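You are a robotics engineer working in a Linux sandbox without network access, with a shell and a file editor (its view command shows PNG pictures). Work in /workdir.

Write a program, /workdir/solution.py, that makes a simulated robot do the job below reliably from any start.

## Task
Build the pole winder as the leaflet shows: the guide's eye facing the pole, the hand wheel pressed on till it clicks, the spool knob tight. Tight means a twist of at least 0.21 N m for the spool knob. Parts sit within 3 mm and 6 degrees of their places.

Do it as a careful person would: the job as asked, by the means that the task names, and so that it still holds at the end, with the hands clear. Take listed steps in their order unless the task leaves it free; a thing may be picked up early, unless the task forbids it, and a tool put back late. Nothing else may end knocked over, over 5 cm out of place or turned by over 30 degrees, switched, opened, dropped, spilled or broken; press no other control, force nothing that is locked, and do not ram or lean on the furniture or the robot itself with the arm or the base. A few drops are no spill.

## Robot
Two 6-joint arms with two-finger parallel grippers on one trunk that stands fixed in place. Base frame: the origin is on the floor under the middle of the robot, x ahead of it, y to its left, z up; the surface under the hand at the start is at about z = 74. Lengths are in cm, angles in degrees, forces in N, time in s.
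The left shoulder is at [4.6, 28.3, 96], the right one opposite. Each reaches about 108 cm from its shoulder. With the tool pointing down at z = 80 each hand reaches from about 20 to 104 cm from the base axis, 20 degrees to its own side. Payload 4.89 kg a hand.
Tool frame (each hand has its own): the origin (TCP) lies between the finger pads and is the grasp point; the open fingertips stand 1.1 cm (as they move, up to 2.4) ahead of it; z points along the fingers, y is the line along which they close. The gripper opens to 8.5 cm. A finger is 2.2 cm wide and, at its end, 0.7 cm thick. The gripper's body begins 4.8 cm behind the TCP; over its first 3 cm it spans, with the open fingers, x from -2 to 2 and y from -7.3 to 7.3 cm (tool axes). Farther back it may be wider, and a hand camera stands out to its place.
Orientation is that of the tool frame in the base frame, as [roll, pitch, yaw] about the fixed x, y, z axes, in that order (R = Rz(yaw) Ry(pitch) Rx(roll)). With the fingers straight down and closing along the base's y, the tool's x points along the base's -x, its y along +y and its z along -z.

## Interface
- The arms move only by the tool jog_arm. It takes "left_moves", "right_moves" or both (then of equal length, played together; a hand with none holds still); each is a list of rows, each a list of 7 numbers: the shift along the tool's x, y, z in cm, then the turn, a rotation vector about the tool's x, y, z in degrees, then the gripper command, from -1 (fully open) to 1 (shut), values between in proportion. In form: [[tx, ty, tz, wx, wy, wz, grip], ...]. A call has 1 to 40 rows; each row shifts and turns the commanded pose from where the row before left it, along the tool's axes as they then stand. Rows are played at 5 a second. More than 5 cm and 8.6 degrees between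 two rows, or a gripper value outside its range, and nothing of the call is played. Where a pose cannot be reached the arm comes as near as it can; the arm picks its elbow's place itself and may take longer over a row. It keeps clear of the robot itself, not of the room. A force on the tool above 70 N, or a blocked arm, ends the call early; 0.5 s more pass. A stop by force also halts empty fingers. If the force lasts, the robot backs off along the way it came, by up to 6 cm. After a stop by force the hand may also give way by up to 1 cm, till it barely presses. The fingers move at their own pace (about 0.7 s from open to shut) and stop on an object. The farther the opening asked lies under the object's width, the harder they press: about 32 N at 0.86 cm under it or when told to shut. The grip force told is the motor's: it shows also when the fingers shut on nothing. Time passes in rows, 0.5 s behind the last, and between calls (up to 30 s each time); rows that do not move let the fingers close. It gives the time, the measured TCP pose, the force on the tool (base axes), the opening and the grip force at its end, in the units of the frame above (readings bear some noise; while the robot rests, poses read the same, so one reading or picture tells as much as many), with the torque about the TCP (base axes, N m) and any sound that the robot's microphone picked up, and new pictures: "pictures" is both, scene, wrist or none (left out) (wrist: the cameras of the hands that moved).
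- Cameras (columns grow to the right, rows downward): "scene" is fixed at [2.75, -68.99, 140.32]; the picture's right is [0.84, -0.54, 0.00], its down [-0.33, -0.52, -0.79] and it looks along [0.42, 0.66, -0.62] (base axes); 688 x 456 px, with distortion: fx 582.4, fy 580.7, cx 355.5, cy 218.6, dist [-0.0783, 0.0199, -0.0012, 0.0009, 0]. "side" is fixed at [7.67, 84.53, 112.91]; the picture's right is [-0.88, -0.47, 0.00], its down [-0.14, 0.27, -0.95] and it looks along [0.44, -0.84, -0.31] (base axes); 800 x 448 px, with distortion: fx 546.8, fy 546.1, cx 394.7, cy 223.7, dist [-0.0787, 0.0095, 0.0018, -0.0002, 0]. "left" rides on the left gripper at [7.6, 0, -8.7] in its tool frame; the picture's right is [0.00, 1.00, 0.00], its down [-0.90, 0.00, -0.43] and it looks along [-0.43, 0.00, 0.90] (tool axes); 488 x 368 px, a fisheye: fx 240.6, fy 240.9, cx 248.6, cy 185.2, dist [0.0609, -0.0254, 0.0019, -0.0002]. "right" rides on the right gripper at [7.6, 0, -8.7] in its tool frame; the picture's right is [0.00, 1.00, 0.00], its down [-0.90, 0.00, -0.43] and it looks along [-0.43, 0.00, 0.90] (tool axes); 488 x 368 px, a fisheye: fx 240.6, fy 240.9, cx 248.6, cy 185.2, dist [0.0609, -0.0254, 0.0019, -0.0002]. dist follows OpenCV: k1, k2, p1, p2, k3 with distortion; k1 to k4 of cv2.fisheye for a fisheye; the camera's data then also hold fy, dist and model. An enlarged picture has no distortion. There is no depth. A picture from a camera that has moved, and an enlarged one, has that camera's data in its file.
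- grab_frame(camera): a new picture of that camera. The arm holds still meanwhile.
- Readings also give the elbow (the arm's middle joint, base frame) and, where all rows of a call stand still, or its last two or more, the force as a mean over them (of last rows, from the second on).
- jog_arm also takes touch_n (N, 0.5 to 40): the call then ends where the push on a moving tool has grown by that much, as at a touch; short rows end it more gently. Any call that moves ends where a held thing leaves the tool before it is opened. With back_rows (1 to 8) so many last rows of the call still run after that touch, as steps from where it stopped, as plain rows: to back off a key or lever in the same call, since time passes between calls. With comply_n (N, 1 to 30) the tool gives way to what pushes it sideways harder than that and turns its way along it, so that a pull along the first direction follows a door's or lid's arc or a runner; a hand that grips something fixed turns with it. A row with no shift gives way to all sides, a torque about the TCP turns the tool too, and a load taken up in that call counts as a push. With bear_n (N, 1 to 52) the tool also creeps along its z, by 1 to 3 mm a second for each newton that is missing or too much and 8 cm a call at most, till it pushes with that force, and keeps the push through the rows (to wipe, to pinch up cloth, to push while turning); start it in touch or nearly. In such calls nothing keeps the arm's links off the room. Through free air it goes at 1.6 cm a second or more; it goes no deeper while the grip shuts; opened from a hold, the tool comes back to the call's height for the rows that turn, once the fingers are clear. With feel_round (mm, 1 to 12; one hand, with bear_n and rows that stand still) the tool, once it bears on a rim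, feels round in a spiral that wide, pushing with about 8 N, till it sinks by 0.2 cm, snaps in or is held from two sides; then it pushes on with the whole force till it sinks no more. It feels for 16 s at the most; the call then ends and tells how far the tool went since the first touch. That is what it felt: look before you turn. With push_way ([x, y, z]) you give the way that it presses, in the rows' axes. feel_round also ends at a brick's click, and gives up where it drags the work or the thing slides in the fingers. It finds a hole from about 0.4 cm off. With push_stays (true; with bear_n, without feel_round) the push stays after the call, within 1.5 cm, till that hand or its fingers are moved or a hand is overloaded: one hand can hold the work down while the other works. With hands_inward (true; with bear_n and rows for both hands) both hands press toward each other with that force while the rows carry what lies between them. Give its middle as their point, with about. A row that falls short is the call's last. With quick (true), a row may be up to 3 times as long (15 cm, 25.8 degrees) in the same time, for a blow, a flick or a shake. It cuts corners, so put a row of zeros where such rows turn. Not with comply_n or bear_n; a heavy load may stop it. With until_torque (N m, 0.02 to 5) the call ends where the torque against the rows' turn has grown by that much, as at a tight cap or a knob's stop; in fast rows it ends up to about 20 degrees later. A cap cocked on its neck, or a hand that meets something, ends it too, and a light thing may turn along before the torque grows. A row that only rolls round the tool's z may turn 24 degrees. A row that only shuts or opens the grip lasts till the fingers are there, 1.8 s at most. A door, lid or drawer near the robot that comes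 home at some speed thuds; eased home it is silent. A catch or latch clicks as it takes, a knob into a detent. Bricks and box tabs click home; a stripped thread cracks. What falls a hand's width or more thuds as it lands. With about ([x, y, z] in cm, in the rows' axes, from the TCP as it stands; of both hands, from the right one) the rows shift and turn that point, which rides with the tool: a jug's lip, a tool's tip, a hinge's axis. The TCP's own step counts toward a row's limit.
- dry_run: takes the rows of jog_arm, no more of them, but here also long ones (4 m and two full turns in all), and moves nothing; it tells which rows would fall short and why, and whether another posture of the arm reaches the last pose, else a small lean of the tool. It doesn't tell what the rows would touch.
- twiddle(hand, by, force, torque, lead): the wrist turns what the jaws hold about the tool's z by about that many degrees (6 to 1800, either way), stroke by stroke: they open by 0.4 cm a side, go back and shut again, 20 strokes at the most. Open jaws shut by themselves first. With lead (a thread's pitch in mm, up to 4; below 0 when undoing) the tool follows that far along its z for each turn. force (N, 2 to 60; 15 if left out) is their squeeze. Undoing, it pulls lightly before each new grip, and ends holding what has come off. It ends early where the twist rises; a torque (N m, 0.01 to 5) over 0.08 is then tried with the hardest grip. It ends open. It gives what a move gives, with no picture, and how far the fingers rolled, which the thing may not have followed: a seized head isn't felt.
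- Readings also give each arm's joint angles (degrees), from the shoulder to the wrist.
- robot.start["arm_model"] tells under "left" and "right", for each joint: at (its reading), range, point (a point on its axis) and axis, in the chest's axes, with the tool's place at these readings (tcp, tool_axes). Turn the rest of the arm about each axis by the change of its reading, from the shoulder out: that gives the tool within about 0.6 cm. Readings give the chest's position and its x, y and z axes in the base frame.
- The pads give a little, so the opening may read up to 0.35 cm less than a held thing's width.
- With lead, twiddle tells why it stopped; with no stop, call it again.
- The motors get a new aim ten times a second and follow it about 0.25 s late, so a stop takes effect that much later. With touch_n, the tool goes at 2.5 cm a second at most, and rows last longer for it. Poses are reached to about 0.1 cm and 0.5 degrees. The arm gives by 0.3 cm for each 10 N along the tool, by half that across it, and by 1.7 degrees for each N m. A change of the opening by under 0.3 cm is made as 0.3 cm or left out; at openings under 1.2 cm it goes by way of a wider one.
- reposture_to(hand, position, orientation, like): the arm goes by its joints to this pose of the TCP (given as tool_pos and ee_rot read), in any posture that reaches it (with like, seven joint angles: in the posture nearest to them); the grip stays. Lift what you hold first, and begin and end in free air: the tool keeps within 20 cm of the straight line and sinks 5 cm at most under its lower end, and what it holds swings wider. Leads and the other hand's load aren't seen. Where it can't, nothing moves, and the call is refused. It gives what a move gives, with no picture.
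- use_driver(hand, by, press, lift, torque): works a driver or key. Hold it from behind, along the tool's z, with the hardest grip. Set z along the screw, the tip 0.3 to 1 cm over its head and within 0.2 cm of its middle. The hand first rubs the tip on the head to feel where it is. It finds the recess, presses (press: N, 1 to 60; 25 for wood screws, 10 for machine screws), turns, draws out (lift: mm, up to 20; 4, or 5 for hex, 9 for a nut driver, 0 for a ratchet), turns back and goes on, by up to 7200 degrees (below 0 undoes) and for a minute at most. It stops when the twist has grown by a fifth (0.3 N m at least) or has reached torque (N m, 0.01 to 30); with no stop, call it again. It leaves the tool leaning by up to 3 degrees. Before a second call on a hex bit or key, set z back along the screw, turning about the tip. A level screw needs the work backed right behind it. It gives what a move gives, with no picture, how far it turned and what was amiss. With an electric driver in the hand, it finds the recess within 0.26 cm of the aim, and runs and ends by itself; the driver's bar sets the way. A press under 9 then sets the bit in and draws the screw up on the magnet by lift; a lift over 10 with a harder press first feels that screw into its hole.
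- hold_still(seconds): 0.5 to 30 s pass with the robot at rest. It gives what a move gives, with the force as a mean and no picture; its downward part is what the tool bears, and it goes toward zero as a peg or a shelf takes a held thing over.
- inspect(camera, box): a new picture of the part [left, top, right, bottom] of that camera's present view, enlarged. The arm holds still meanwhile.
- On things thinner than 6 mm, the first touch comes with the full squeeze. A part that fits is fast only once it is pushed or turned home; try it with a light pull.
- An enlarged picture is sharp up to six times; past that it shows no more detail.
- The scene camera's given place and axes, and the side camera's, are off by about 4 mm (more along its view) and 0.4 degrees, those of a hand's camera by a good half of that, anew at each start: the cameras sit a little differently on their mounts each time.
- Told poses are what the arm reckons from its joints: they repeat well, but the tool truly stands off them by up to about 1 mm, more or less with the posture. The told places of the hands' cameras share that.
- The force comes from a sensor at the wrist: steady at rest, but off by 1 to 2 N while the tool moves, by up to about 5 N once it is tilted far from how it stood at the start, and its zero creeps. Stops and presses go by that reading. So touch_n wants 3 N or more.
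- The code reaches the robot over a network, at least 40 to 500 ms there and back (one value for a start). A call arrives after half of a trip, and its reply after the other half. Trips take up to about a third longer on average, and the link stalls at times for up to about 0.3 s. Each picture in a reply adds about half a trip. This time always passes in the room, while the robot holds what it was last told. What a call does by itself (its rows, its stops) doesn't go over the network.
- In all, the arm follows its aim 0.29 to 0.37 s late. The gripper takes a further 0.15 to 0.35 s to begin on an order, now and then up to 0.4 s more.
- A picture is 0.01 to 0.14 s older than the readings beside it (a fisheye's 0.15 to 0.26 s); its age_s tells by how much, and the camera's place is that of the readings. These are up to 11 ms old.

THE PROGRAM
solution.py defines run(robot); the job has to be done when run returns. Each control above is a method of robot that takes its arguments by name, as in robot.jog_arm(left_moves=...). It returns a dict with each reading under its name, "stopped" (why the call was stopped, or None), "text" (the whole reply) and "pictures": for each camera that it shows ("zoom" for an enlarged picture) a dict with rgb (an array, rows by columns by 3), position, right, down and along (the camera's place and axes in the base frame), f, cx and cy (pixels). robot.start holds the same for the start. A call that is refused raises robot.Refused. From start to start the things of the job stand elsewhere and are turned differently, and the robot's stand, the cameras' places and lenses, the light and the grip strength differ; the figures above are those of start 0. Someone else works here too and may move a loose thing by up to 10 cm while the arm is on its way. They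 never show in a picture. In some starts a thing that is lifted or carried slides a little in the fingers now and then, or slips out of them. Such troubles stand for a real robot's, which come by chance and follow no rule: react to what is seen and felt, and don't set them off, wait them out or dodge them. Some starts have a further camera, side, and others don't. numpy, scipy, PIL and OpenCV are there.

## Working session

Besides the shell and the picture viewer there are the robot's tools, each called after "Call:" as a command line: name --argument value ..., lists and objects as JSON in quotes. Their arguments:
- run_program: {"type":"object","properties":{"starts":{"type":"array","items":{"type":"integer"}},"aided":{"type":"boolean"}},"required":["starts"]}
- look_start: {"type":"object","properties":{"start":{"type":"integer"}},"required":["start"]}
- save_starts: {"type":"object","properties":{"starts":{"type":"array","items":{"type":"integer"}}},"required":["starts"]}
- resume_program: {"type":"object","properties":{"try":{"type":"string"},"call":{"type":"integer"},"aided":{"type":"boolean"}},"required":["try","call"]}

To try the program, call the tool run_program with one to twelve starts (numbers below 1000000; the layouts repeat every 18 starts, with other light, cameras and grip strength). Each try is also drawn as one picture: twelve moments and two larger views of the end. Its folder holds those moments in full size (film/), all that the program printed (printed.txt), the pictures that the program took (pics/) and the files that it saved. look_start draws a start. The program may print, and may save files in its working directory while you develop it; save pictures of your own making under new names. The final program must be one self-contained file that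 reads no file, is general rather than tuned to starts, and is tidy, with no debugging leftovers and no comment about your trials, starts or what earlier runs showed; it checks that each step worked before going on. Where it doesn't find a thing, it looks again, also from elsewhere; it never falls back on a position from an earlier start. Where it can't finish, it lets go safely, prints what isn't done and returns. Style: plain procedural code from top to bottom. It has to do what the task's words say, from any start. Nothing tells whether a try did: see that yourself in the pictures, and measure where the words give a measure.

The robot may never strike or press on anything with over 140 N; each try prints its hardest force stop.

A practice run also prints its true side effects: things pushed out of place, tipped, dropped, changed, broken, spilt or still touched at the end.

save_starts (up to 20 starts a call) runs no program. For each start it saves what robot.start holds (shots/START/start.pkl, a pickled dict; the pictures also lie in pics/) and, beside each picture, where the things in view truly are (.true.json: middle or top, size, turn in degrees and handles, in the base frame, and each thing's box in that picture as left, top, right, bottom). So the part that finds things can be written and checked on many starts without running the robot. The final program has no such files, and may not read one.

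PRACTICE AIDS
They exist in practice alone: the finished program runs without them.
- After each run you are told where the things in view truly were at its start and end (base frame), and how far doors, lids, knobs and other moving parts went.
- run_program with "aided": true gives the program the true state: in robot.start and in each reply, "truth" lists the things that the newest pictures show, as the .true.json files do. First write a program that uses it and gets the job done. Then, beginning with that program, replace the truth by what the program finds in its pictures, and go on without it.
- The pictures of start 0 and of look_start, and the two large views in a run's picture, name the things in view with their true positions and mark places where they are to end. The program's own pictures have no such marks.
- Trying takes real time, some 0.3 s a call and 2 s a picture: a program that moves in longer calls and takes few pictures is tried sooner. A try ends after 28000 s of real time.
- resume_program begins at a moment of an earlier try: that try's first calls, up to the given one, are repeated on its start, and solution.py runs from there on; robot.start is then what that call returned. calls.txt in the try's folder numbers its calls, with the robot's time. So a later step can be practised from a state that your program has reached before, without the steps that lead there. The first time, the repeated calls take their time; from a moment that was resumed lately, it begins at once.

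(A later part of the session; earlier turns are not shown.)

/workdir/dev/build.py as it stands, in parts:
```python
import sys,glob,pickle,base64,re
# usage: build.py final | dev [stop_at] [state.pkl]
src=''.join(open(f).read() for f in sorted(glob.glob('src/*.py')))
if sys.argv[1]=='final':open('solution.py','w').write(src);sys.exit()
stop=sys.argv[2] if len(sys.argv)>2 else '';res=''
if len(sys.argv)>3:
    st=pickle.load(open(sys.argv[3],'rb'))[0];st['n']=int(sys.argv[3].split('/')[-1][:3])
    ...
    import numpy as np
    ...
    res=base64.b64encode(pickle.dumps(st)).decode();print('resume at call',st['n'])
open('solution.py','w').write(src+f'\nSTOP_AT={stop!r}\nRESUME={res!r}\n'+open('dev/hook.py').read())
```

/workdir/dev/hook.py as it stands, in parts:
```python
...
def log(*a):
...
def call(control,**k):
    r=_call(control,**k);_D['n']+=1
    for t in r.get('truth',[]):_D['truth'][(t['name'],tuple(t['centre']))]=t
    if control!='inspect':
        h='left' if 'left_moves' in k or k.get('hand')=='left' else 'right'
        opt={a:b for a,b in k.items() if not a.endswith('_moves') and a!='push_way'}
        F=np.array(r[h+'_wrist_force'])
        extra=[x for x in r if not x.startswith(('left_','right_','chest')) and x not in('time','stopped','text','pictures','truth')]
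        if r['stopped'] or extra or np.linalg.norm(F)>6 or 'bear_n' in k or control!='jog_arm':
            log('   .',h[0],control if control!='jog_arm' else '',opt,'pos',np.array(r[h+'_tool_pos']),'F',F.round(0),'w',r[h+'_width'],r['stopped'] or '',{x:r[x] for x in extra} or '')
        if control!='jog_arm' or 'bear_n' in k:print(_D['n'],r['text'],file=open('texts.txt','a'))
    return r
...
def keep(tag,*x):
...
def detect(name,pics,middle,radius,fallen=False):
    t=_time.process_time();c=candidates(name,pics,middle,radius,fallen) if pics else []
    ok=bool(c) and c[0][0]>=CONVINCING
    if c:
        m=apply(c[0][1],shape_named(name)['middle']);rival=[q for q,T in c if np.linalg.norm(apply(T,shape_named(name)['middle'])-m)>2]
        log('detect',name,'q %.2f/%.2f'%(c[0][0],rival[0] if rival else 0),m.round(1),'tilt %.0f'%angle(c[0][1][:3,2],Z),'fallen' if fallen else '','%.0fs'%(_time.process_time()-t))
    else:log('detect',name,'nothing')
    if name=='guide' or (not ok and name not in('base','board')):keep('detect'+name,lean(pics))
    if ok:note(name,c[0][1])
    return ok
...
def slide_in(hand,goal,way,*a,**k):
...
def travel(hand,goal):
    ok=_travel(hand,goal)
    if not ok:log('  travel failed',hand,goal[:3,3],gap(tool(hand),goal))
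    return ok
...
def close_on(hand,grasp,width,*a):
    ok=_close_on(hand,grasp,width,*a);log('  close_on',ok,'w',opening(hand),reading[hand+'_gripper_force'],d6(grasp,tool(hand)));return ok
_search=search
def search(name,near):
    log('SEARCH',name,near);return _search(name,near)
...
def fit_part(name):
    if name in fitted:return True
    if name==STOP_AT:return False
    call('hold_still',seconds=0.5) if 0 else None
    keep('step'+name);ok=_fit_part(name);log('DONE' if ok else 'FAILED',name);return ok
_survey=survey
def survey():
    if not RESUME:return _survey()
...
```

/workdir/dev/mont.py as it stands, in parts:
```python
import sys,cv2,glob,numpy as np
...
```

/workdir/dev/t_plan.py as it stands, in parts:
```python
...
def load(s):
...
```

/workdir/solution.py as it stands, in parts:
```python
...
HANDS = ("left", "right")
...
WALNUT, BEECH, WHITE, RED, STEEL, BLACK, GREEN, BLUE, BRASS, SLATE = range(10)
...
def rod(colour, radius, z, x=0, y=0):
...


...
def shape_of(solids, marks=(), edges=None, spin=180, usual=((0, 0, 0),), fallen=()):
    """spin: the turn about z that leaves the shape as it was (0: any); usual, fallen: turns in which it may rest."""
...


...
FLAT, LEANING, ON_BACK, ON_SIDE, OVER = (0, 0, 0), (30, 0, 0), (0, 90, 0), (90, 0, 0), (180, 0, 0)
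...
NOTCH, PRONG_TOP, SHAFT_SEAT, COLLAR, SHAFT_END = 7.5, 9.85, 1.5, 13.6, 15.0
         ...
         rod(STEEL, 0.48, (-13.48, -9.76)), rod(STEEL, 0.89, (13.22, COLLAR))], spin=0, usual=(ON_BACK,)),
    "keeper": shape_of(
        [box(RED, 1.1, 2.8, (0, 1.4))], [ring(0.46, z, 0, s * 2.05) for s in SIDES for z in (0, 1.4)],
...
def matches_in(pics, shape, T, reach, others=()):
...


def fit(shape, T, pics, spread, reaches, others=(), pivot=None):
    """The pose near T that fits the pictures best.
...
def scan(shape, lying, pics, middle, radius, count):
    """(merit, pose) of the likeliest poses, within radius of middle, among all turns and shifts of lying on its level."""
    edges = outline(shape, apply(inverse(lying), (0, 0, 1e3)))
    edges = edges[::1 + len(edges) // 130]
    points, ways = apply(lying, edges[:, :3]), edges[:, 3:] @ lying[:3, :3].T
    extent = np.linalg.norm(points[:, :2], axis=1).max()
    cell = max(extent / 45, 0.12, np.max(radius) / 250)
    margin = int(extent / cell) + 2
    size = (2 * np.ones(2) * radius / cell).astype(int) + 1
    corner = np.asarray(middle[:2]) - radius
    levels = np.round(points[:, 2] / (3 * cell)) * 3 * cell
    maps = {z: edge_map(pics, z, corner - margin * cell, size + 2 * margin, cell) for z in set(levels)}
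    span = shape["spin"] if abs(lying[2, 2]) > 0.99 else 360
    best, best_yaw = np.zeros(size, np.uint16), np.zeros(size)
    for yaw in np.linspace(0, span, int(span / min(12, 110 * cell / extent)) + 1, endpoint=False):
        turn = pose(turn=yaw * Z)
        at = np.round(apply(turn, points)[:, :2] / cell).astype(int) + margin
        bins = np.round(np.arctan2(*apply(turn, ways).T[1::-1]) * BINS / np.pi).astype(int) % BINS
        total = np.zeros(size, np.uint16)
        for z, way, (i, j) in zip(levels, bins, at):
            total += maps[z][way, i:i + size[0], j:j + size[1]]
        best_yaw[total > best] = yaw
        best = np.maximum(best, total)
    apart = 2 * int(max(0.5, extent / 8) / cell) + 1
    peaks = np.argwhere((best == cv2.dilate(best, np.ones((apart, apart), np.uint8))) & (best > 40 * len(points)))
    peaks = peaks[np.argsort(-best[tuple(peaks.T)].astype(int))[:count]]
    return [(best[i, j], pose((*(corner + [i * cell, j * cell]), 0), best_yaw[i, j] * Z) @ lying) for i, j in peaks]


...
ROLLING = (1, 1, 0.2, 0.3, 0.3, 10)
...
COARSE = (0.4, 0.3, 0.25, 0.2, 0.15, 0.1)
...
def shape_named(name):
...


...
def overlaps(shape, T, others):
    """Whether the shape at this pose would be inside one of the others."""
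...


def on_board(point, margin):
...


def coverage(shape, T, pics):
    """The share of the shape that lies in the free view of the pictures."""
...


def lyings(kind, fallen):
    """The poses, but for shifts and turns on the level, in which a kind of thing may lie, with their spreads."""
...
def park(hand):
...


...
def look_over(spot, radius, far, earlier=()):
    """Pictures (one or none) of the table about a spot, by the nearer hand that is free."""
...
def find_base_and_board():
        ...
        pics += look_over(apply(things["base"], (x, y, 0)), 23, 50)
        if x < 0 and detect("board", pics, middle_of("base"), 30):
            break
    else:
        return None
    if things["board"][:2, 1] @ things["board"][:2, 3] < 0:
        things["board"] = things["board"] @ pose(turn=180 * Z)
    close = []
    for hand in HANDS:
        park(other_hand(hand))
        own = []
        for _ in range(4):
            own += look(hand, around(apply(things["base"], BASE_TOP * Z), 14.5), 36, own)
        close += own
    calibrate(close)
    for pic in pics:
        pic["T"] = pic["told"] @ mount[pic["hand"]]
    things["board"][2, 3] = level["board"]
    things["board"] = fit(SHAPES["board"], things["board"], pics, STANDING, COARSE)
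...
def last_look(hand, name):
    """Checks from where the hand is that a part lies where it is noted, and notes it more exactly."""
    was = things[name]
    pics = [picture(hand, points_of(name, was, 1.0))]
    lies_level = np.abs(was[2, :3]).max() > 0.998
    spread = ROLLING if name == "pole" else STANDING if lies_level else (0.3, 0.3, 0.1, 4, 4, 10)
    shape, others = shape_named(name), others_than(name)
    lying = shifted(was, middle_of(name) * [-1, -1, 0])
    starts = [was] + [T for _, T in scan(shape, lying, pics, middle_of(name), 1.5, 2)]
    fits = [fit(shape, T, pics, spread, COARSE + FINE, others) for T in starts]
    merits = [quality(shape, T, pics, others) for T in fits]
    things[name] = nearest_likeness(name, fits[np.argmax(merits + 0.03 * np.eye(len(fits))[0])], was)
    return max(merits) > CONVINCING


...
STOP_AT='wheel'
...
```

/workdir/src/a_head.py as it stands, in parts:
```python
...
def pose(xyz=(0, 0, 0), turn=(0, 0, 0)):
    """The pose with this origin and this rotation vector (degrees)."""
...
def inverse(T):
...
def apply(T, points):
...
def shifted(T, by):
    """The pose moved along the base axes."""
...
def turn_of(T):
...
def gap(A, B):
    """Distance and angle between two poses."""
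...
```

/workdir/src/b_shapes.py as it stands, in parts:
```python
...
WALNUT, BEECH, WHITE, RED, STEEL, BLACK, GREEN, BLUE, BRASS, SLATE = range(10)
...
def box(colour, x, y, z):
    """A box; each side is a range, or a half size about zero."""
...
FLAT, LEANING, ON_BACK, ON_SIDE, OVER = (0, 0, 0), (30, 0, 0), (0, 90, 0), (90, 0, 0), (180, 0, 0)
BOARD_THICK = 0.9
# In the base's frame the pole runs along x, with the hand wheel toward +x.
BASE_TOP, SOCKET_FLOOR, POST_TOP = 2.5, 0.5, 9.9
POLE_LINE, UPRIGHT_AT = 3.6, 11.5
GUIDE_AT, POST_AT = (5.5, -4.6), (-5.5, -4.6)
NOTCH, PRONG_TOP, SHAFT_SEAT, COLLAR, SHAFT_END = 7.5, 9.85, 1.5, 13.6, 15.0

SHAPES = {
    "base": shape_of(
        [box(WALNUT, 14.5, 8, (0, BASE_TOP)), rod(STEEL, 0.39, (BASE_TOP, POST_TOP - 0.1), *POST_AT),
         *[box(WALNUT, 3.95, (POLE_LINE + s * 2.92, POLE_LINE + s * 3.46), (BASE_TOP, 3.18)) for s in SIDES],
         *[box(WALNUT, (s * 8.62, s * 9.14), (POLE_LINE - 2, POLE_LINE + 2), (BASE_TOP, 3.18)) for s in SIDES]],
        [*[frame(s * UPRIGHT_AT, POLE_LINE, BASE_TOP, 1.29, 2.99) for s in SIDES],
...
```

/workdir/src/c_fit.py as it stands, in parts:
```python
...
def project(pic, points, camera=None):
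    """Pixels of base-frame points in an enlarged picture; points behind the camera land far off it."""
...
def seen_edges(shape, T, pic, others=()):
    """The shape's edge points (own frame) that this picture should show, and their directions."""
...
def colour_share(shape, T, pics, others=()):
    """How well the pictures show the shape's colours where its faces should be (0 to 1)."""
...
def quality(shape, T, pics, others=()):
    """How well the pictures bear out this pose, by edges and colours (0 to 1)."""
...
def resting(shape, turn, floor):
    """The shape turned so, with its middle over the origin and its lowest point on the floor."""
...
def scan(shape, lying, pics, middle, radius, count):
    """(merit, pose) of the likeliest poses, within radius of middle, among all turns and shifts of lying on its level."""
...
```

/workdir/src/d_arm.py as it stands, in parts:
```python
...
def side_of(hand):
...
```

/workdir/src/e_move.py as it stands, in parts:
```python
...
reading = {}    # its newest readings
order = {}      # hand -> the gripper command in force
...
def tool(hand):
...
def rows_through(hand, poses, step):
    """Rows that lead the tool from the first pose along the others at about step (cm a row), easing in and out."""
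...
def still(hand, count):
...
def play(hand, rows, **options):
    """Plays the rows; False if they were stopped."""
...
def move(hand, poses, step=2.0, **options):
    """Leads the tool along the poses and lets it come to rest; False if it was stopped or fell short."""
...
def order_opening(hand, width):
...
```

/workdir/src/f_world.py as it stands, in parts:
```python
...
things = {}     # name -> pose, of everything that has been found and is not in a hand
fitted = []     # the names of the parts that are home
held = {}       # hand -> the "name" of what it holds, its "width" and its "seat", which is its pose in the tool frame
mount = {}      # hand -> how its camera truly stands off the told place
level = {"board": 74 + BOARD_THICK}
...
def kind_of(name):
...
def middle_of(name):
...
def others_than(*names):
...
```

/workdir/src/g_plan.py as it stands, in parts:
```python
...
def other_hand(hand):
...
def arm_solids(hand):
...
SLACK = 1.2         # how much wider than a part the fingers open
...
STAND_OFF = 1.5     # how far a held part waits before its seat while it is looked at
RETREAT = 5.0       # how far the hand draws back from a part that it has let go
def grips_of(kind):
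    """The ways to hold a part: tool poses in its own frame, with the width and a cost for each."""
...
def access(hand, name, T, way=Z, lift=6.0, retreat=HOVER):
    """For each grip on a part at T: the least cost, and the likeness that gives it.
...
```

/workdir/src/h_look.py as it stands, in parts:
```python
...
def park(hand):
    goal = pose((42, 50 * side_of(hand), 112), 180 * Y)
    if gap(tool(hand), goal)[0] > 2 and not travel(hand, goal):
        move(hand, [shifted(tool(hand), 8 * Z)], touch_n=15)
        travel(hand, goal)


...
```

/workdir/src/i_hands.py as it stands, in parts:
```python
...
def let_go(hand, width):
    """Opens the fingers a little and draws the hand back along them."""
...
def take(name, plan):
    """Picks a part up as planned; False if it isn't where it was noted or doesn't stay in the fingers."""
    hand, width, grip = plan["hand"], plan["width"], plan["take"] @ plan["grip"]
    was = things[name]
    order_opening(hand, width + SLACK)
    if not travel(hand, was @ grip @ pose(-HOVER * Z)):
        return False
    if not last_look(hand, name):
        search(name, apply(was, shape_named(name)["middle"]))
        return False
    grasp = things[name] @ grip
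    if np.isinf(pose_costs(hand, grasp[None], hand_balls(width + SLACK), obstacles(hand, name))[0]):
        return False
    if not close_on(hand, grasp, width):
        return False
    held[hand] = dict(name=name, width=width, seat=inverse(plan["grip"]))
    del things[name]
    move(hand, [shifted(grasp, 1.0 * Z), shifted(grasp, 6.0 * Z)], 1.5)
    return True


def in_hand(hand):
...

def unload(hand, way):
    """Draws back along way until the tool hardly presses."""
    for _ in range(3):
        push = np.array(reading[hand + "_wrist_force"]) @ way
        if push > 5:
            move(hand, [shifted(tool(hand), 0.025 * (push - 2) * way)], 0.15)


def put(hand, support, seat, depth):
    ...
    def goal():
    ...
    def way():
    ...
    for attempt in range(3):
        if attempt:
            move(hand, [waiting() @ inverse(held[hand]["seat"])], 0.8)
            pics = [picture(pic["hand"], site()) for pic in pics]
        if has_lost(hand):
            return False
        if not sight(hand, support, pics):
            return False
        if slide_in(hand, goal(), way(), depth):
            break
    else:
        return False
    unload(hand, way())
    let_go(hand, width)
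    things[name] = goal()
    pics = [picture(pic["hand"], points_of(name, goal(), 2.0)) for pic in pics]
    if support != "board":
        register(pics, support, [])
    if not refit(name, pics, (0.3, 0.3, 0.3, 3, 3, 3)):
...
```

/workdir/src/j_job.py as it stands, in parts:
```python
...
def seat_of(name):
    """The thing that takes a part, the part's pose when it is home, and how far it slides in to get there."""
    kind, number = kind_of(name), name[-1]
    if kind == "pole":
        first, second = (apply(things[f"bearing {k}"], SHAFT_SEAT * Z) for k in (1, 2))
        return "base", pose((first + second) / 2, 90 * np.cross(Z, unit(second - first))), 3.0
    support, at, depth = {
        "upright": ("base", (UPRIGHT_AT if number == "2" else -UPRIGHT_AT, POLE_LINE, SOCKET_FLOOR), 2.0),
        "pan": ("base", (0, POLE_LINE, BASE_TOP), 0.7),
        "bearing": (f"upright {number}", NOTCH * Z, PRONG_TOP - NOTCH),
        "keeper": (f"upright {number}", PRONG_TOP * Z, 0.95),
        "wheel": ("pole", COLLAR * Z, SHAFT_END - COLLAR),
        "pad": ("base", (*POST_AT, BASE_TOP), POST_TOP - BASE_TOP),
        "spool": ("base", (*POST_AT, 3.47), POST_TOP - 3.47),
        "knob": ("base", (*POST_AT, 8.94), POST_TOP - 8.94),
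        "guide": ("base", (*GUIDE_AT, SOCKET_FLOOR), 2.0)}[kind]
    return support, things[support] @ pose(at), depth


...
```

View /tmp/m.png

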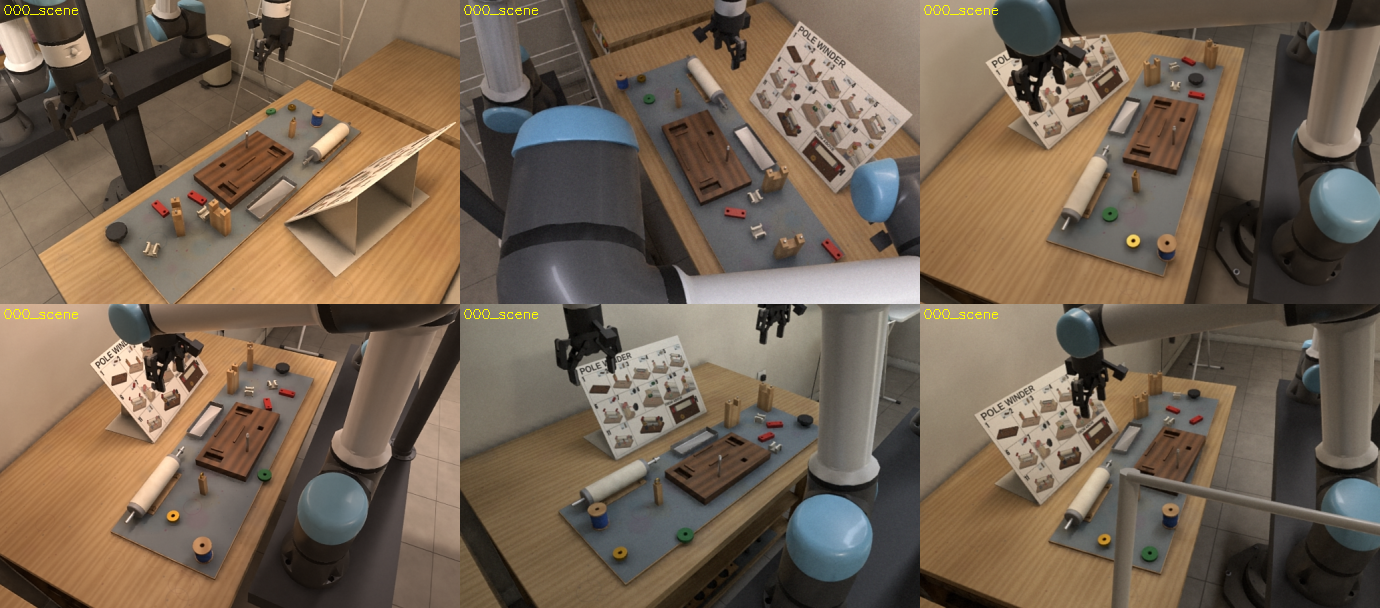

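```bash
cd /workdir && cat > dev/ed.py <<'E'
def sub(f,*pairs):
    p='/workdir/'+(f if '/' in f else __import__('glob').glob(f'/workdir/src/{f}_*.py')[0][9:]);s=open(p).read()
    for a,b in zip(pairs[::2],pairs[1::2]):
        assert s.count(a)==1,(f,s.count(a),a[:60]);s=s.replace(a,b)
    open(p,'w').write(s)
def fn(f,name,new):
    """replace top-level function name by text new"""
    import re
    p='/workdir/'+(f if '/' in f else __import__('glob').glob(f'/workdir/src/{f}_*.py')[0][9:]);s=open(p).read()
    m=re.search(r'^def %s\(.*?(?=^\S|\Z)'%name,s,re.S|re.M);assert m,name
    s=s[:m.start()]+(new.strip('\n')+'\n\n\n' if new.strip() else '')+s[m.end():];open(p,'w').write(s)
E
python - <<'E'
import sys;sys.path.insert(0,'dev')
from ed import *
sub('b','2.5, 0.5, 9.9','2.5, 0.78, 9.9','7.5, 9.85, 1.5, 13.6','7.55, 9.83, 1.5, 13.6')
fn('g','obstacles','''
def elbow_room(hand):
    """How far out to its side an arm may go: a little past the board's end, for furniture may stand beyond."""
    ends = apply(things["board"], [(-43, 0, 0), (43, 0, 0)])[:, 1] if "board" in things else np.zeros(1)
    return max(58, (side_of(hand) * ends).max() + 19)


def obstacles(hand, *skipped):
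    """What this arm must not touch, as (solids, pose). The leaflet leans somewhere behind the board."""
    table, side = level["board"] - BOARD_THICK, side_of(hand)
    room = [box(SLATE, 300, 300, (0, table)), box(BLACK, (-20, 19), 62, (0, 82)),
            box(SLATE, 300, (side * elbow_room(hand), side * 300), (0, 300))]
    fixed = [(np.array([solid]), np.eye(4)) for solid in room] + [(arm_solids(other_hand(hand)), np.eye(4))]
    if "board" not in things:
        return fixed + [(np.array([box(SLATE, (35, 300), 300, (0, table + 27))]), np.eye(4))]
    board = things["board"]
    leaflet = np.array([box(WHITE, 38, (0, 30), (-12, 0))]), board @ pose((0, 16, -BOARD_THICK), 62 * X)
    wall = np.array([box(WHITE, 300, (40, 300), (0, 300))]), board
    return fixed + [leaflet, wall, (SHAPES["board"]["solids"], board), *others_than(*skipped)]
''')
sub('h','pose((42, 50 * side_of(hand), 112), 180 * Y)','pose((36, side_of(hand) * min(elbow_room(hand) - 17, 50), 112), 180 * Y)')
sub('j','SOCKET_FLOOR), 2.0),\n        "pan"','SOCKET_FLOOR), BASE_TOP - SOCKET_FLOOR),\n        "pan"','SOCKET_FLOOR), 2.0)}','SOCKET_FLOOR), BASE_TOP - SOCKET_FLOOR)}',
 '"pad": ("base", (*POST_AT, BASE_TOP), POST_TOP - BASE_TOP)','"pad": ("base", (*POST_AT, BASE_TOP + 0.5), POST_TOP - BASE_TOP - 0.5)')
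sub('i','''        if slide_in(hand, goal(), way(), depth):
            break
''','''        if name == "wheel":
            if steady(helper, "pole") and press_on(hand, goal(), way(), depth):
                break
        elif name == "knob" and support == "base":
            if screw_on(hand, goal(), depth):
                break
        elif slide_in(hand, goal(), way(), depth):
            break
''','''def unload(''','''def steady(hand, name):
    """Holds a fitted part fast with this hand."""
    cost, turns = access(hand, name, things[name], lift=0, retreat=RETREAT)
    grips, widths, costs = grips_of(kind_of(name))
    k = np.argmin(cost + costs)
    grasp = things[name] @ turns[k] @ grips[k]
    order_opening(hand, widths[k] + SLACK)
    return np.isfinite(cost[k]) and travel(hand, grasp @ pose(-RETREAT * Z)) and close_on(hand, grasp, widths[k])


def press_on(hand, goal, way, depth):
    def at(out):
        return shifted(goal, out * way) @ inverse(held[hand]["seat"])
    move(hand, [at(depth + STAND_OFF / 2), at(depth + 0.35)], 0.6, touch_n=10)
    for k in range(14):
        ok = play(hand, rows_through(hand, [at(0), at(-0.25)], 0.1) + still(hand, 2), touch_n=40)
        log('press', (in_hand(hand) - goal)[:3, 3], reading[hand + '_wrist_force'], reading[other_hand(hand) + '_wrist_force'], reading[hand + '_moment'])
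        if not ok or np.linalg.norm(reading[hand + '_wrist_force']) > 38:
            break
    unload(hand, way)
    let_go(other_hand(hand), 5.0)
    return True


def screw_on(hand, goal, depth):
    def at(out):
        return shifted(goal, out * Z) @ inverse(held[hand]["seat"])
    move(hand, [at(depth + STAND_OFF / 2), at(depth + 0.35)], 0.6, touch_n=10)
    move(hand, [at(-0.2)], 0.08, touch_n=5)
    log('knob at', (in_hand(hand) - goal)[:3, 3])
    for k in range(3):
        r = call("twiddle", hand=hand, by=1080, force=15, torque=0.3, lead=1.25)
        log('knob at', (in_hand(hand) - goal)[:3, 3], [t for t in r.get('truth', []) if 'knob' in t['name']])
        if r["stopped"]:
            break
    return True


def unload(''')
sub('dev/hook.py',"""extra=[x for x in r if not x.startswith(('left_','right_','chest')) and x not in('time','stopped','text','pictures','truth')]
        if r['stopped'] or extra or np.linalg.norm(F)>6 or 'bear_n' in k or control!='jog_arm':
            log('   .',h[0],control if control!='jog_arm' else '',opt,'pos',np.array(r[h+'_tool_pos']),'F',F.round(0),'w',r[h+'_width'],r['stopped'] or '',{x:r[x] for x in extra} or '')""",
"""extra=[x for x in r if not x.startswith(('left_','right_','chest','hardest press','stops so')) and 'joints allow' not in x and x not in('time','stopped','text','pictures','truth')]
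        st=(r['stopped'] or '').split('; the commanded')[0].replace('the force on the tool changed by as much as was asked','touch').replace('stopped in row ','')
        if st or extra or np.linalg.norm(F)>9 or 'bear_n' in k or control!='jog_arm':
            log('   .',h[0],control if control!='jog_arm' else '',*opt.values(),'F',F.round(0),'w',r[h+'_width'],st,{x:r[x] for x in extra} or '')""",
"goal[:3,3],gap(tool(hand),goal))","goal[:3,3].round(0))")
E
python dev/build.py dev "" runs/010_start0/dbg/194_stepkeeper2.pkl; ls runs/010_start0/dbg | grep step
```

```text
060_stepupright1.pkl
079_stepupright2.pkl
099_steppan.pkl
117_stepbearing1.pkl
135_stepbearing2.pkl
157_steppole.pkl
175_stepkeeper1.pkl
193_stepkeeper2.pklTraceback (most recent call last):
  File "/workdir/dev/build.py", line 7, in <module>
    st=pickle.load(open(sys.argv[3],'rb'))[0];st['n']=int(sys.argv[3].split('/')[-1][:3])
                   ~~~~^^^^^^^^^^^^^^^^^^
FileNotFoundError: [Errno 2] No such file or directory: 'runs/010_start0/dbg/194_stepkeeper2.pkl'
```

```bash
cd /workdir && python dev/build.py dev "" runs/010_start0/dbg/193_stepkeeper2.pkl
```

```text
resume at call 193
```

Call:
resume_program --try "010_start0" --call 193 --aided true

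```text
start 0: the program ran to its end; ended at 976 s after 163 calls; force stops 0; side effects: none; picture: runs/011_start0/film.png
truly, at the start (base frame, cm): winder base middle [47.5, 1.0, 79.8], turned -90.0 degrees; drip pan middle [62.3, -6.7, 75.9], turned 93.0 degrees; upright middle [58.0, -21.0, 80.3], turned 170.0 degrees; bearing middle [48.8, -18.3, 76.0], turned 115.0 degrees; keeper middle [41.5, -20.0, 75.6], turned -90.0 degrees; upright middle [44.3, -28.9, 80.3], turned -99.0 degrees; bearing middle [49.3, -34.4, 76.0], turned 42.0 degrees; keeper middle [53.5, -40.1, 75.6], turned -109.0 degrees; wrapped pole middle [60.8, 27.3, 77.9], turned 0.0 degrees; felt brake pad middle [42.0, 38.1, 75.4], turned -136.0 degrees; twine spool middle [52.0, 31.2, 77.6], turned 59.0 degrees; twine guide middle [48.5, 23.5, 79.3], turned -90.0 degrees; hand wheel middle [41.5, -36.0, 76.3], turned -90.0 degrees; spool knob middle [53.4, 40.9, 75.7], turned -128.0 degrees; pole rest middle [60.5, 28.0, 75.7], turned -90.0 degrees; winder leaflet middle [80.0, -7.2, 87.3], turned -96.0 degrees
truly, at the end (base frame, cm): winder base middle [47.5, 0.8, 79.8], turned -91.0 degrees; drip pan middle [51.0, 0.8, 78.5], turned -91.0 degrees; upright middle [51.0, -10.7, 81.1], turned 89.0 degrees; bearing middle [51.0, -10.7, 84.4], turned 89.0 degrees; keeper middle [51.2, 12.3, 86.2], turned 89.0 degrees; upright middle [51.2, 12.3, 81.1], turned 89.0 degrees; bearing middle [51.2, 12.3, 84.4], turned -91.0 degrees; keeper middle [51.0, -10.8, 86.2], turned 89.0 degrees; wrapped pole middle [51.1, 1.8, 84.8], turned 179.0 degrees; felt brake pad middle [42.0, 38.1, 75.4], turned -136.0 degrees; twine spool middle [52.0, 31.3, 77.6], turned 59.0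 degrees; twine guide middle [48.5, 23.5, 79.3], turned -90.0 degrees; hand wheel middle [51.0, -16.6, 76.3], turned -171.0 degrees; spool knob middle [53.4, 41.0, 75.7], turned -128.0 degrees
```

```bash
cd /workdir && cut -c1-200 runs/011_start0/log.txt | sed -n 8,62p; cat runs/011_start0/printed.txt | tail -3
```

```text
208   623   slide_in True [-0.04  0.05  0.06 -0.08  0.22 -0.14]
213   630   refit keeper 2 True q 0.93 [-0.05  0.06  0.07  0.39  0.7   0.3 ]
213   630 DONE keeper 2
215   639 PLAN wheel ('right', 'w', 5.56, 'cost 3.6', 'tilt 45', '') 3s
217   646   last_look True q 0.82 [ 0.09  0.14  0.01 -0.    0.   -0.21]
220   655   close_on True w 5.52 31.7 [-0.07  0.02  0.03  0.1  -0.19 -0.3 ]
225   668   refit base True q 0.71 [ 0.   -0.02 -0.01 -0.01  0.08  0.06]
225   668   refit pole False q 0.27 [0. 0. 0. 0. 0. 0.]
225   668   sight True q 0.72 slip [ 0.1  -0.06  0.03 -0.04 -1.54 -0.04] reg [ 0.  0. -0.] [-0.02 -0.03  0.03] w 5.52
229   682   close_on True w 4.96 31.9 [ 0.02 -0.01  0.    0.21  0.2  -0.34]
231   686 press [ 0.04 -1.51  0.04] [-1.3, 0.1, -3.7] [0.1, 0.0, 0.4] [0.34, -0.2, -0.1]
232   687 press [-0.05 -1.23  0.05] [-1.4, 0.0, -3.9] [0.0, 0.0, 0.3] [0.34, -0.21, -0.14]
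233   689 press [-0.02 -0.98  0.03] [-1.1, 0.0, -3.5] [-0.1, -0.1, 0.3] [0.32, -0.17, -0.11]
234   691 press [-0.01 -0.78 -0.  ] [-1.2, 0.1, -3.5] [0.2, 0.1, 0.3] [0.29, -0.19, -0.13]
235   692 press [ 0.04 -0.45 -0.01] [-1.4, 0.0, -3.3] [0.1, -0.1, 0.3] [0.27, -0.21, -0.15]
236   694 press [-0.   -0.26 -0.01] [-1.2, 0.0, -3.5] [-0.1, 0.1, 0.3] [0.29, -0.18, -0.1]
237   696 press [-0.05  0.03 -0.02] [-1.0, 0.3, -4.1] [0.0, 0.2, 0.4] [0.34, -0.16, -0.1]
238   697 press [-0.01  0.25 -0.06] [-1.5, 0.3, -3.8] [0.1, 0.1, 0.2] [0.28, -0.22, -0.14]
239   699 press [ 0.07  0.54 -0.02] [-0.8, 0.0, -2.7] [-0.3, 0.4, 0.5] [0.34, -0.19, -0.13]
240   701 press [0.02 0.76 0.01] [-0.1, -0.5, -2.7] [-0.9, 0.3, 1.0] [0.3, -0.17, -0.12]
241   702 press [0.04 0.91 0.02] [-1.3, -4.1, -1.4] [-0.1, 3.2, 0.5] [0.39, -0.21, -0.11]
242   704    . r  40 F [-2. -9. -1.] w 5.52  
242   704 press [0.09 1.02 0.06] [-2.4, -9.1, -0.7] [0.1, 7.6, 1.6] [0.42, -0.24, -0.08]
243   706    . r  40 F [ -2. -14.  -1.] w 5.52  
243   706 press [0.06 1.12 0.06] [-2.2, -13.9, -1.1] [0.1, 10.9, 2.4] [0.4, -0.21, -0.04]
244   708    . r  40 F [ -2. -19.  -2.] w 5.52  
244   708 press [0.09 1.21 0.06] [-1.8, -19.1, -1.6] [-0.2, 13.7, 3.1] [0.37, -0.19, 0.03]
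245   710    . r  F [ -1. -11.  -2.] w 5.52  
253   722   refit wheel False q 0.01 [0. 0. 0. 0. 0. 0.]
255   732 PLAN wheel ('right', 'w', 5.56, 'cost 0.3', 'tilt 1', '') 2s
257   738   last_look False q 0.18 [-0.01 -0.98  1.6  -0.86  0.02  0.  ]
257   738 SEARCH wheel [ 50.84 -14.22  84.8 ]
261   745 detect wheel q 0.52/0.11 [ 51.  -16.2  76.3] tilt 0  1s
262   750 PLAN wheel ('right', 'w', 5.56, 'cost 3.6', 'tilt 45', '') 1s
264   757   last_look True q 0.72 [-0.06 -0.25 -0.01 -0.    0.    0.29]
267   766   close_on True w 5.52 31.9 [ 0.07  0.02 -0.09  0.21 -0.2   0.09]
272   781   refit base True q 0.72 [-0.06  0.02  0.   -0.03  0.04  0.03]
272   781   refit pole True q 0.36 [-0.02  0.   -0.15  0.    0.02  0.  ]
272   781   sight True q 0.48 slip [ 0.21 -0.04  0.18  0.   -5.04  0.  ] reg [-0.  0. -0.] [ 0.   -0.    0.01] w 5.52
276   794   close_on True w 4.96 31.7 [ 0.   -0.02  0.07  0.14  0.05  0.01]
278   798 press [-0.02 -1.54 -0.05] [-1.2, 0.2, -3.4] [0.2, 0.0, 0.5] [0.24, -0.2, -0.1]
279   800 press [-0.   -1.34  0.04] [-1.1, 0.0, -3.8] [0.2, 0.0, 0.4] [0.31, -0.16, -0.1]
280   802 press [-0.05 -1.01  0.02] [-1.1, -0.1, -3.7] [0.2, 0.0, 0.6] [0.32, -0.16, -0.09]
281   803 press [-0.01 -0.79  0.02] [-1.2, -0.3, -3.7] [0.2, -0.1, 0.6] [0.35, -0.18, -0.1]
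282   805 press [ 0.01 -0.56  0.01] [-1.3, -0.1, -3.7] [0.3, 0.0, 0.5] [0.3, -0.2, -0.12]
283   807 press [ 0.01 -0.31 -0.03] [-1.5, 0.2, -3.6] [0.2, 0.1, 0.5] [0.26, -0.23, -0.13]
284   808 press [ 0.01 -0.09  0.06] [-1.4, 0.5, -3.7] [0.3, -0.1, 0.5] [0.26, -0.19, -0.11]
285   810 press [0.04 0.14 0.05] [-1.0, 0.5, -3.4] [0.1, 0.0, 0.6] [0.22, -0.17, -0.09]
286   812 press [0.07 0.36 0.04] [-1.5, 0.2, -3.6] [0.3, 0.2, 0.6] [0.27, -0.22, -0.15]
287   813 press [0.06 0.6  0.04] [-1.4, 0.3, -3.4] [0.3, 0.1, 0.6] [0.22, -0.2, -0.11]
288   815 press [0.01 0.76 0.06] [-1.3, -2.7, -2.6] [0.1, 2.5, 0.8] [0.26, -0.19, -0.1]
289   817 press [0.06 0.88 0.11] [-2.0, -6.2, -1.1] [0.7, 5.7, 1.1] [0.29, -0.18, -0.09]
290   818    . r  40 F [ -2. -10.  -1.] w 5.52  
290   818 press [0.06 0.97 0.15] [-1.7, -9.7, -0.6] [0.5, 9.2, 2.0] [0.29, -0.19, -0.08]
291   820    . r  40 F [ -2. -13.   0.] w 5.52  
```

```bash
cd /workdir && python dev/mont.py 4 380 runs/010_start0/dbg/*pole*.jpg runs/011_start0/dbg/225_sight*.jpg runs/010_start0/dbg/*lookbearing2*
```

```text
(no output)
```

View /tmp/m.png

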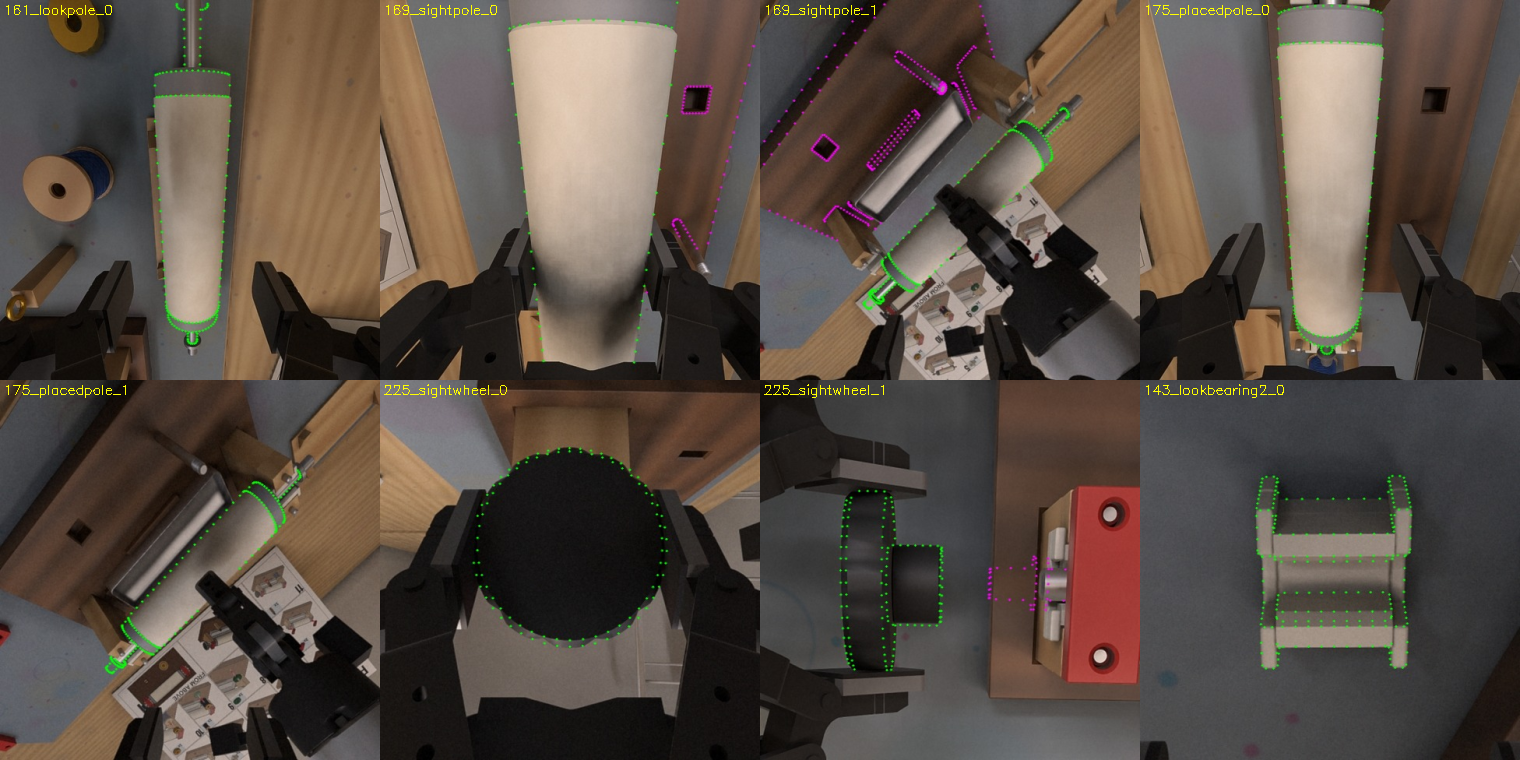

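```bash
cd /workdir && cat > dev/off.py <<'E'
import glob,pickle,time,sys
exec(''.join(open(f).read() for f in sorted(glob.glob('/workdir/src/*.py'))))
np.set_printoptions(precision=2,suppress=True,linewidth=200)
def restore(f):
    st,*x=pickle.load(open(f,'rb'))
    things.clear();things.update(st['things']);fitted[:]=st['fitted'];held.clear();held.update(st['held']);mount.update(st['mount']);level.update(st['level']);order.update(st['order']);reading.update(st['reading']);return x
def d6(A,B):
    D=inverse(A)@B;return np.r_[D[:3,3],turn_of(D)]
def overlay(p,items):
    im=np.ascontiguousarray(p['rgb'][...,::-1]).copy()
    for (sh,T,oth),col in zip(items,[(0,255,0),(255,0,255),(0,255,255)]*9):
        pts,_=seen_edges(sh,T,p,oth)
        if len(pts):
            for u in project(p,apply(T,pts)):cv2.circle(im,(int(u[0]*8),int(u[1]*8)),7,col,-1,cv2.LINE_AA,3)
    return im
def show(ims,cols=4,size=380):
    ims=[cv2.resize(i,(size,size),interpolation=cv2.INTER_AREA) for i in ims];ims+=[ims[0]*0]*(-len(ims)%cols)
    cv2.imwrite('/tmp/m.png',np.vstack([np.hstack(ims[k:k+cols]) for k in range(0,len(ims),cols)]))
E
python - <<'E'
exec(open('dev/off.py').read())
pics,=restore('runs/010_start0/dbg/038_detectbearing2.pkl')
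sh=SHAPES['bearing'];ly=resting(sh,FLAT,level['board'])
for rad in (52,25):
    r=scan(sh,ly,pics,middle_of('board'),rad,3000)
    for i,(m,T) in enumerate(r):
        if np.linalg.norm(T[:2,3]-(48.8,-18.3))<1 or np.linalg.norm(T[:2,3]-(49.3,-34.4))<1:print(rad,i,len(r),m,r[0][0],r[150][0],T[:3,3],turn_of(T),colour_share(sh,T,pics))
T=pose((48.8,-18.3,level['board']),115*Z);print(quality(sh,T,pics,others_than()),colour_share(sh,T,pics))
E
```

```text
52 4 2481 16357 16925 13161 [ 48.95 -18.08  74.94] [  0.   0. 120.] 0.6246096107355914
52 15 2481 16004 16925 13161 [ 49.15 -34.51  74.94] [ 0.  0. 40.] 0.7881042589469707
25 9 1009 15132 16008 11596 [ 48.83 -18.21  74.94] [  0.   0. 114.] 0.6523862497364288
0.5343056914733102 0.6650916760934652
```

```bash
cd /workdir && python - <<'E'
import sys;sys.path.insert(0,'dev')
from ed import *
fn('c','quality','''
def quality(shape, T, pics, others=(), reach=0.08):
    """How well the pictures bear out this pose, by edges and colours (0 to 1)."""
    hits = np.concatenate([[]] + [m["hit"] for m in matches_in(pics, shape, T, reach, others)])
    return hits.sum() / (len(hits) + 6) * min(1.0, 0.15 + 1.1 * colour_share(shape, T, pics, others))
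''')
fn('f','candidates','''
def may_lie(T, fallen):
    """Whether a thing may be found so: as laid out, it is on the board, and askew only on the board's edge."""
    if fallen or "board" not in things:
        return True
    return on_board(T[:3, 3], 3) and (np.abs(T[2, :3]).max() > 0.99 or not on_board(T[:3, 3], -2.5))


def candidates(name, pics, middle, radius, fallen=False):
    """(quality, pose) of the places within radius of middle where the pictures may show this thing, the best first."""
    shape, others = shape_named(name), others_than(name)
    found = []
    for lying, spread in lyings(kind_of(name), fallen):
        rough = [T for T in scan(shape, lying, pics, middle, radius, 60 if fallen else 200) if may_lie(T, fallen)]
        rough = [T for T in rough if not overlaps(shape, T, others) and colour_share(shape, T, pics) > 0.3][:40]
        for T in sorted(rough, key=lambda T: -quality(shape, T, pics, others, 0.2))[:2 if fallen else 5]:
            for turn in {"base": (FLAT, 180 * Z), "pole": (FLAT, OVER)}.get(name, (FLAT,)):
                fine = fit(shape, T @ pose(turn=turn), pics, spread, COARSE, others)
                found.append((quality(shape, fine, pics, others) * min(1.25 * coverage(shape, fine, pics), 1), fine))
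    return sorted(found, key=lambda candidate: -candidate[0])
''')
sub('c','"""(merit, pose) of the likeliest poses, within','"""The likeliest poses, within','return [(best[i, j], pose((*(corner + [i * cell, j * cell]), 0), best_yaw[i, j] * Z) @ lying) for i, j in peaks]','return [pose((*(corner + peak * cell), 0), best_yaw[tuple(peak)] * Z) @ lying for peak in peaks]')
sub('i','[T for _, T in scan(shape, lying, pics, middle_of(name), 1.5, 2)]','scan(shape, lying, pics, middle_of(name), 1.5, 2)')
sub('b','''    "keeper": shape_of(''','''    "collar": shape_of([rod(STEEL, 0.89, (13.22, COLLAR)), rod(STEEL, 0.48, (COLLAR, SHAFT_END))]),
    "keeper": shape_of(''')
sub('h','''def search(name''','''def tell_pole_ends():
    """Looks closely at both ends of the pole, and notes it with its collar at the end that shows one."""
    both, collar = [things["pole"], things["pole"] @ pose(turn=OVER)], SHAPES["collar"]
    pics = [pic for T in both for pic in look_over(apply(T, COLLAR * Z), 7, 28)]
    fits = [fit(SHAPES["pole"], T, pics, ROLLING, COARSE, others_than("pole")) for T in both]
    things["pole"] = max(fits, key=lambda T: quality(collar, T, pics, others_than()))


def search(name''')
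sub('j','''        for hand in HANDS:
            park(hand)
        support''','''        if name == "pole":
            tell_pole_ends()
        for hand in HANDS:
            park(hand)
        support''')
sub('i','''    for k in range(14):
        ok = play(hand, rows_through(hand, [at(0), at(-0.25)], 0.1)''','''    for k in range(14):
        ok = play(hand, rows_through(hand, [at(0), at(-0.4)], 0.1)''')
sub('dev/hook.py','''_search=search''','''_tpe=tell_pole_ends
def tell_pole_ends():
    was=things['pole'];global quality;_q=quality;qs=[]
    def quality(*a,**k):qs.append(_q(*a,**k));return qs[-1]
    _tpe();quality=_q;log('  pole ends',np.array(qs),'FLIPPED' if was[:3,2]@things['pole'][:3,2]<0 else '')
_search=search''','''    if name==STOP_AT:return False
    call('hold_still',seconds=0.5) if 0 else None
    keep('step'+name);ok''','''    keep('step'+name)
    if name==STOP_AT:return False
    ok''')
E
python dev/build.py dev "" && python -c "exec(open('solution.py').read())" && rm log.txt
```

```text
(no output)
```

Call:
run_program --starts '[0,3,16]' --aided true

```text
start 0: the program ran to its end; ended at 710 s after 253 calls; force stops 0; side effects: pw pole is still touched; pw wheel is still touched; picture: runs/012_start0/film.png
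truly, at the start (base frame, cm): winder base middle [47.5, 1.0, 79.8], turned -90.0 degrees; drip pan middle [62.3, -6.7, 75.9], turned 93.0 degrees; upright middle [58.0, -21.0, 80.3], turned 170.0 degrees; bearing middle [48.8, -18.3, 76.0], turned 115.0 degrees; keeper middle [41.5, -20.0, 75.6], turned -90.0 degrees; upright middle [44.3, -28.9, 80.3], turned -99.0 degrees; bearing middle [49.3, -34.4, 76.0], turned 42.0 degrees; keeper middle [53.5, -40.1, 75.6], turned -109.0 degrees; wrapped pole middle [60.8, 27.3, 77.9], turned 0.0 degrees; felt brake pad middle [42.0, 38.1, 75.4], turned -136.0 degrees; twine spool middle [52.0, 31.2, 77.6], turned 59.0 degrees; twine guide middle [48.5, 23.5, 79.3], turned -90.0 degrees; hand wheel middle [41.5, -36.0, 76.3], turned -90.0 degrees; spool knob middle [53.4, 40.9, 75.7], turned -128.0 degrees; pole rest middle [60.5, 28.0, 75.7], turned -90.0 degrees; winder leaflet middle [80.0, -7.2, 87.3], turned -96.0 degrees
truly, at the end (base frame, cm): winder base middle [47.3, 1.3, 79.8], turned -90.0 degrees; drip pan middle [50.9, 1.3, 78.5], turned -90.0 degrees; upright middle [50.3, -10.4, 81.6], turned 90.0 degrees; bearing middle [49.9, -10.5, 84.9], turned 90.0 degrees; keeper middle [50.9, 18.5, 76.0], turned 152.0 degrees; upright middle [51.0, 12.7, 81.1], turned 90.0 degrees; bearing middle [51.0, 12.7, 84.4], turned -90.0 degrees; keeper middle [60.7, -13.7, 76.0], turned -28.0 degrees; wrapped pole middle [38.2, -39.2, 99.7], turned -4.0 degrees; felt brake pad middle [42.0, 38.1, 75.4], turned -136.0 degrees; twine spool middle [52.0, 31.2, 77.6], turned 59.0 degrees; twine guide middle [48.5, 23.5, 79.3], turned -90.0 degrees; hand wheel middle [36.0, -43.1, 113.3], turned -161.0 degrees; spool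 knob middle [53.4, 40.9, 75.7], turned -128.0 degrees
Not done: wheel, pad, spool, knob, guide

start 3: the program ran to its end; ended at 272 s after 78 calls; force stops 0; side effects: none; picture: runs/012_start3/film.png
truly, at the start (base frame, cm): winder base middle [77.9, 3.4, 79.8], turned -135.0 degrees; drip pan middle [85.3, -8.9, 75.9], turned -135.0 degrees; upright middle [70.7, -16.7, 80.3], turned -160.0 degrees; bearing middle [65.7, -12.3, 76.0], turned -115.0 degrees; keeper middle [61.3, -7.7, 75.6], turned -62.0 degrees; upright middle [61.0, -19.3, 80.3], turned 77.0 degrees; bearing middle [58.7, -25.6, 76.0], turned -133.0 degrees; keeper middle [44.6, -22.5, 75.6], turned 30.0 degrees; wrapped pole middle [105.9, 12.5, 77.9], turned -45.0 degrees; felt brake pad middle [84.0, 26.6, 75.4], turned 117.0 degrees; twine spool middle [104.6, 33.5, 77.6], turned -20.0 degrees; twine guide middle [94.5, 18.6, 79.3], turned -135.0 degrees; hand wheel middle [52.2, -20.8, 76.3], turned 32.0 degrees; spool knob middle [97.6, 40.2, 75.7], turned -49.0 degrees; winder board middle [79.6, 1.7, 74.4], turned -135.0 degrees
truly, at the end (base frame, cm): winder base middle [77.9, 3.4, 79.8], turned -135.0 degrees; drip pan middle [85.3, -8.9, 75.9], turned -135.0 degrees; upright middle [70.7, -16.7, 80.3], turned -160.0 degrees; bearing middle [65.7, -12.3, 76.0], turned -115.0 degrees; keeper middle [61.3, -7.7, 75.6], turned -62.0 degrees; upright middle [61.0, -19.3, 80.3], turned 77.0 degrees; bearing middle [58.7, -25.6, 76.0], turned -133.0 degrees; keeper middle [44.6, -22.5, 75.6], turned 30.0 degrees; wrapped pole middle [105.9, 12.5, 77.9], turned -45.0 degrees; felt brake pad middle [84.0, 26.6, 75.4], turned 117.0 degrees; twine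 spool middle [104.6, 33.5, 77.6], turned -20.0 degrees; twine guide middle [94.5, 18.6, 79.3], turned -135.0 degrees; hand wheel middle [52.2, -20.8, 76.3], turned 32.0 degrees; spool knob middle [97.6, 40.2, 75.7], turned -49.0 degrees; winder board middle [79.6, 1.7, 74.4], turned -135.0 degrees
Not done: upright 1, upright 2, pan, bearing 1, bearing 2, pole, keeper 1, keeper 2, wheel, pad, spool, knob, guide

start 16: the program ran to its end; ended at 300 s after 82 calls; force stops 0; side effects: none; picture: runs/012_start16/film.png
truly, at the start (base frame, cm): winder base middle [38.2, 15.0, 79.8], turned 88.0 degrees; drip pan middle [51.4, 6.3, 75.9], turned -92.0 degrees; upright middle [38.1, -12.0, 80.3], turned -160.0 degrees; bearing middle [44.5, -9.0, 76.0], turned -24.0 degrees; keeper middle [30.9, -10.6, 75.6], turned -92.0 degrees; upright middle [49.2, -30.4, 80.3], turned -2.0 degrees; bearing middle [51.5, -15.9, 76.0], turned 73.0 degrees; keeper middle [35.6, -21.3, 75.6], turned 25.0 degrees; wrapped pole middle [51.6, 36.1, 77.9], turned -2.0 degrees; felt brake pad middle [25.0, 19.6, 75.3], turned -78.0 degrees; twine spool middle [37.5, 50.0, 77.6], turned 164.0 degrees; twine guide middle [39.2, 32.7, 79.3], turned -92.0 degrees; hand wheel middle [32.1, -30.6, 76.3], turned -93.0 degrees; spool knob middle [24.7, 36.8, 75.2], turned 19.0 degrees; winder leaflet middle [71.2, 21.1, 87.3], turned -98.0 degrees; winder board middle [40.0, 10.1, 74.4], turned -92.0 degrees
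truly, at the end (base frame, cm): winder base middle [38.2, 15.0, 79.8], turned 88.0 degrees; drip pan middle [51.4, 6.3, 75.9], turned -92.0 degrees; upright middle [34.2, 3.7, 81.1], turned -92.0 degrees; bearing middle [44.5, -9.0, 76.0], turned -24.0 degrees; keeper middle [30.9, -10.6, 75.6], turned -92.0 degrees; upright middle [49.2, -30.4, 80.3], turned -2.0 degrees; bearing middle [51.5, -15.9, 76.0], turned 73.0 degrees; keeper middle [35.6, -21.3, 75.6], turned 25.0 degrees; wrapped pole middle [51.6, 36.1, 77.9], turned -2.0 degrees; felt brake pad middle [25.0, 19.6, 75.3], turned -78.0 degrees; twine spool middle [37.5, 50.0, 77.6], turned 164.0 degrees; twine guide middle [39.2, 32.7, 79.3], turned -92.0 degrees; hand wheel middle [32.1, -30.6, 76.3], turned -93.0 degrees; spool knob middle [24.7, 36.8, 75.2], turned 19.0 degrees; pole rest middle [51.3, 36.8, 75.7], turned -92.0 degrees
Not done: upright 2, pan, bearing 1, bearing 2, pole, keeper 1, keeper 2, wheel, pad, spool, knob, guide
```

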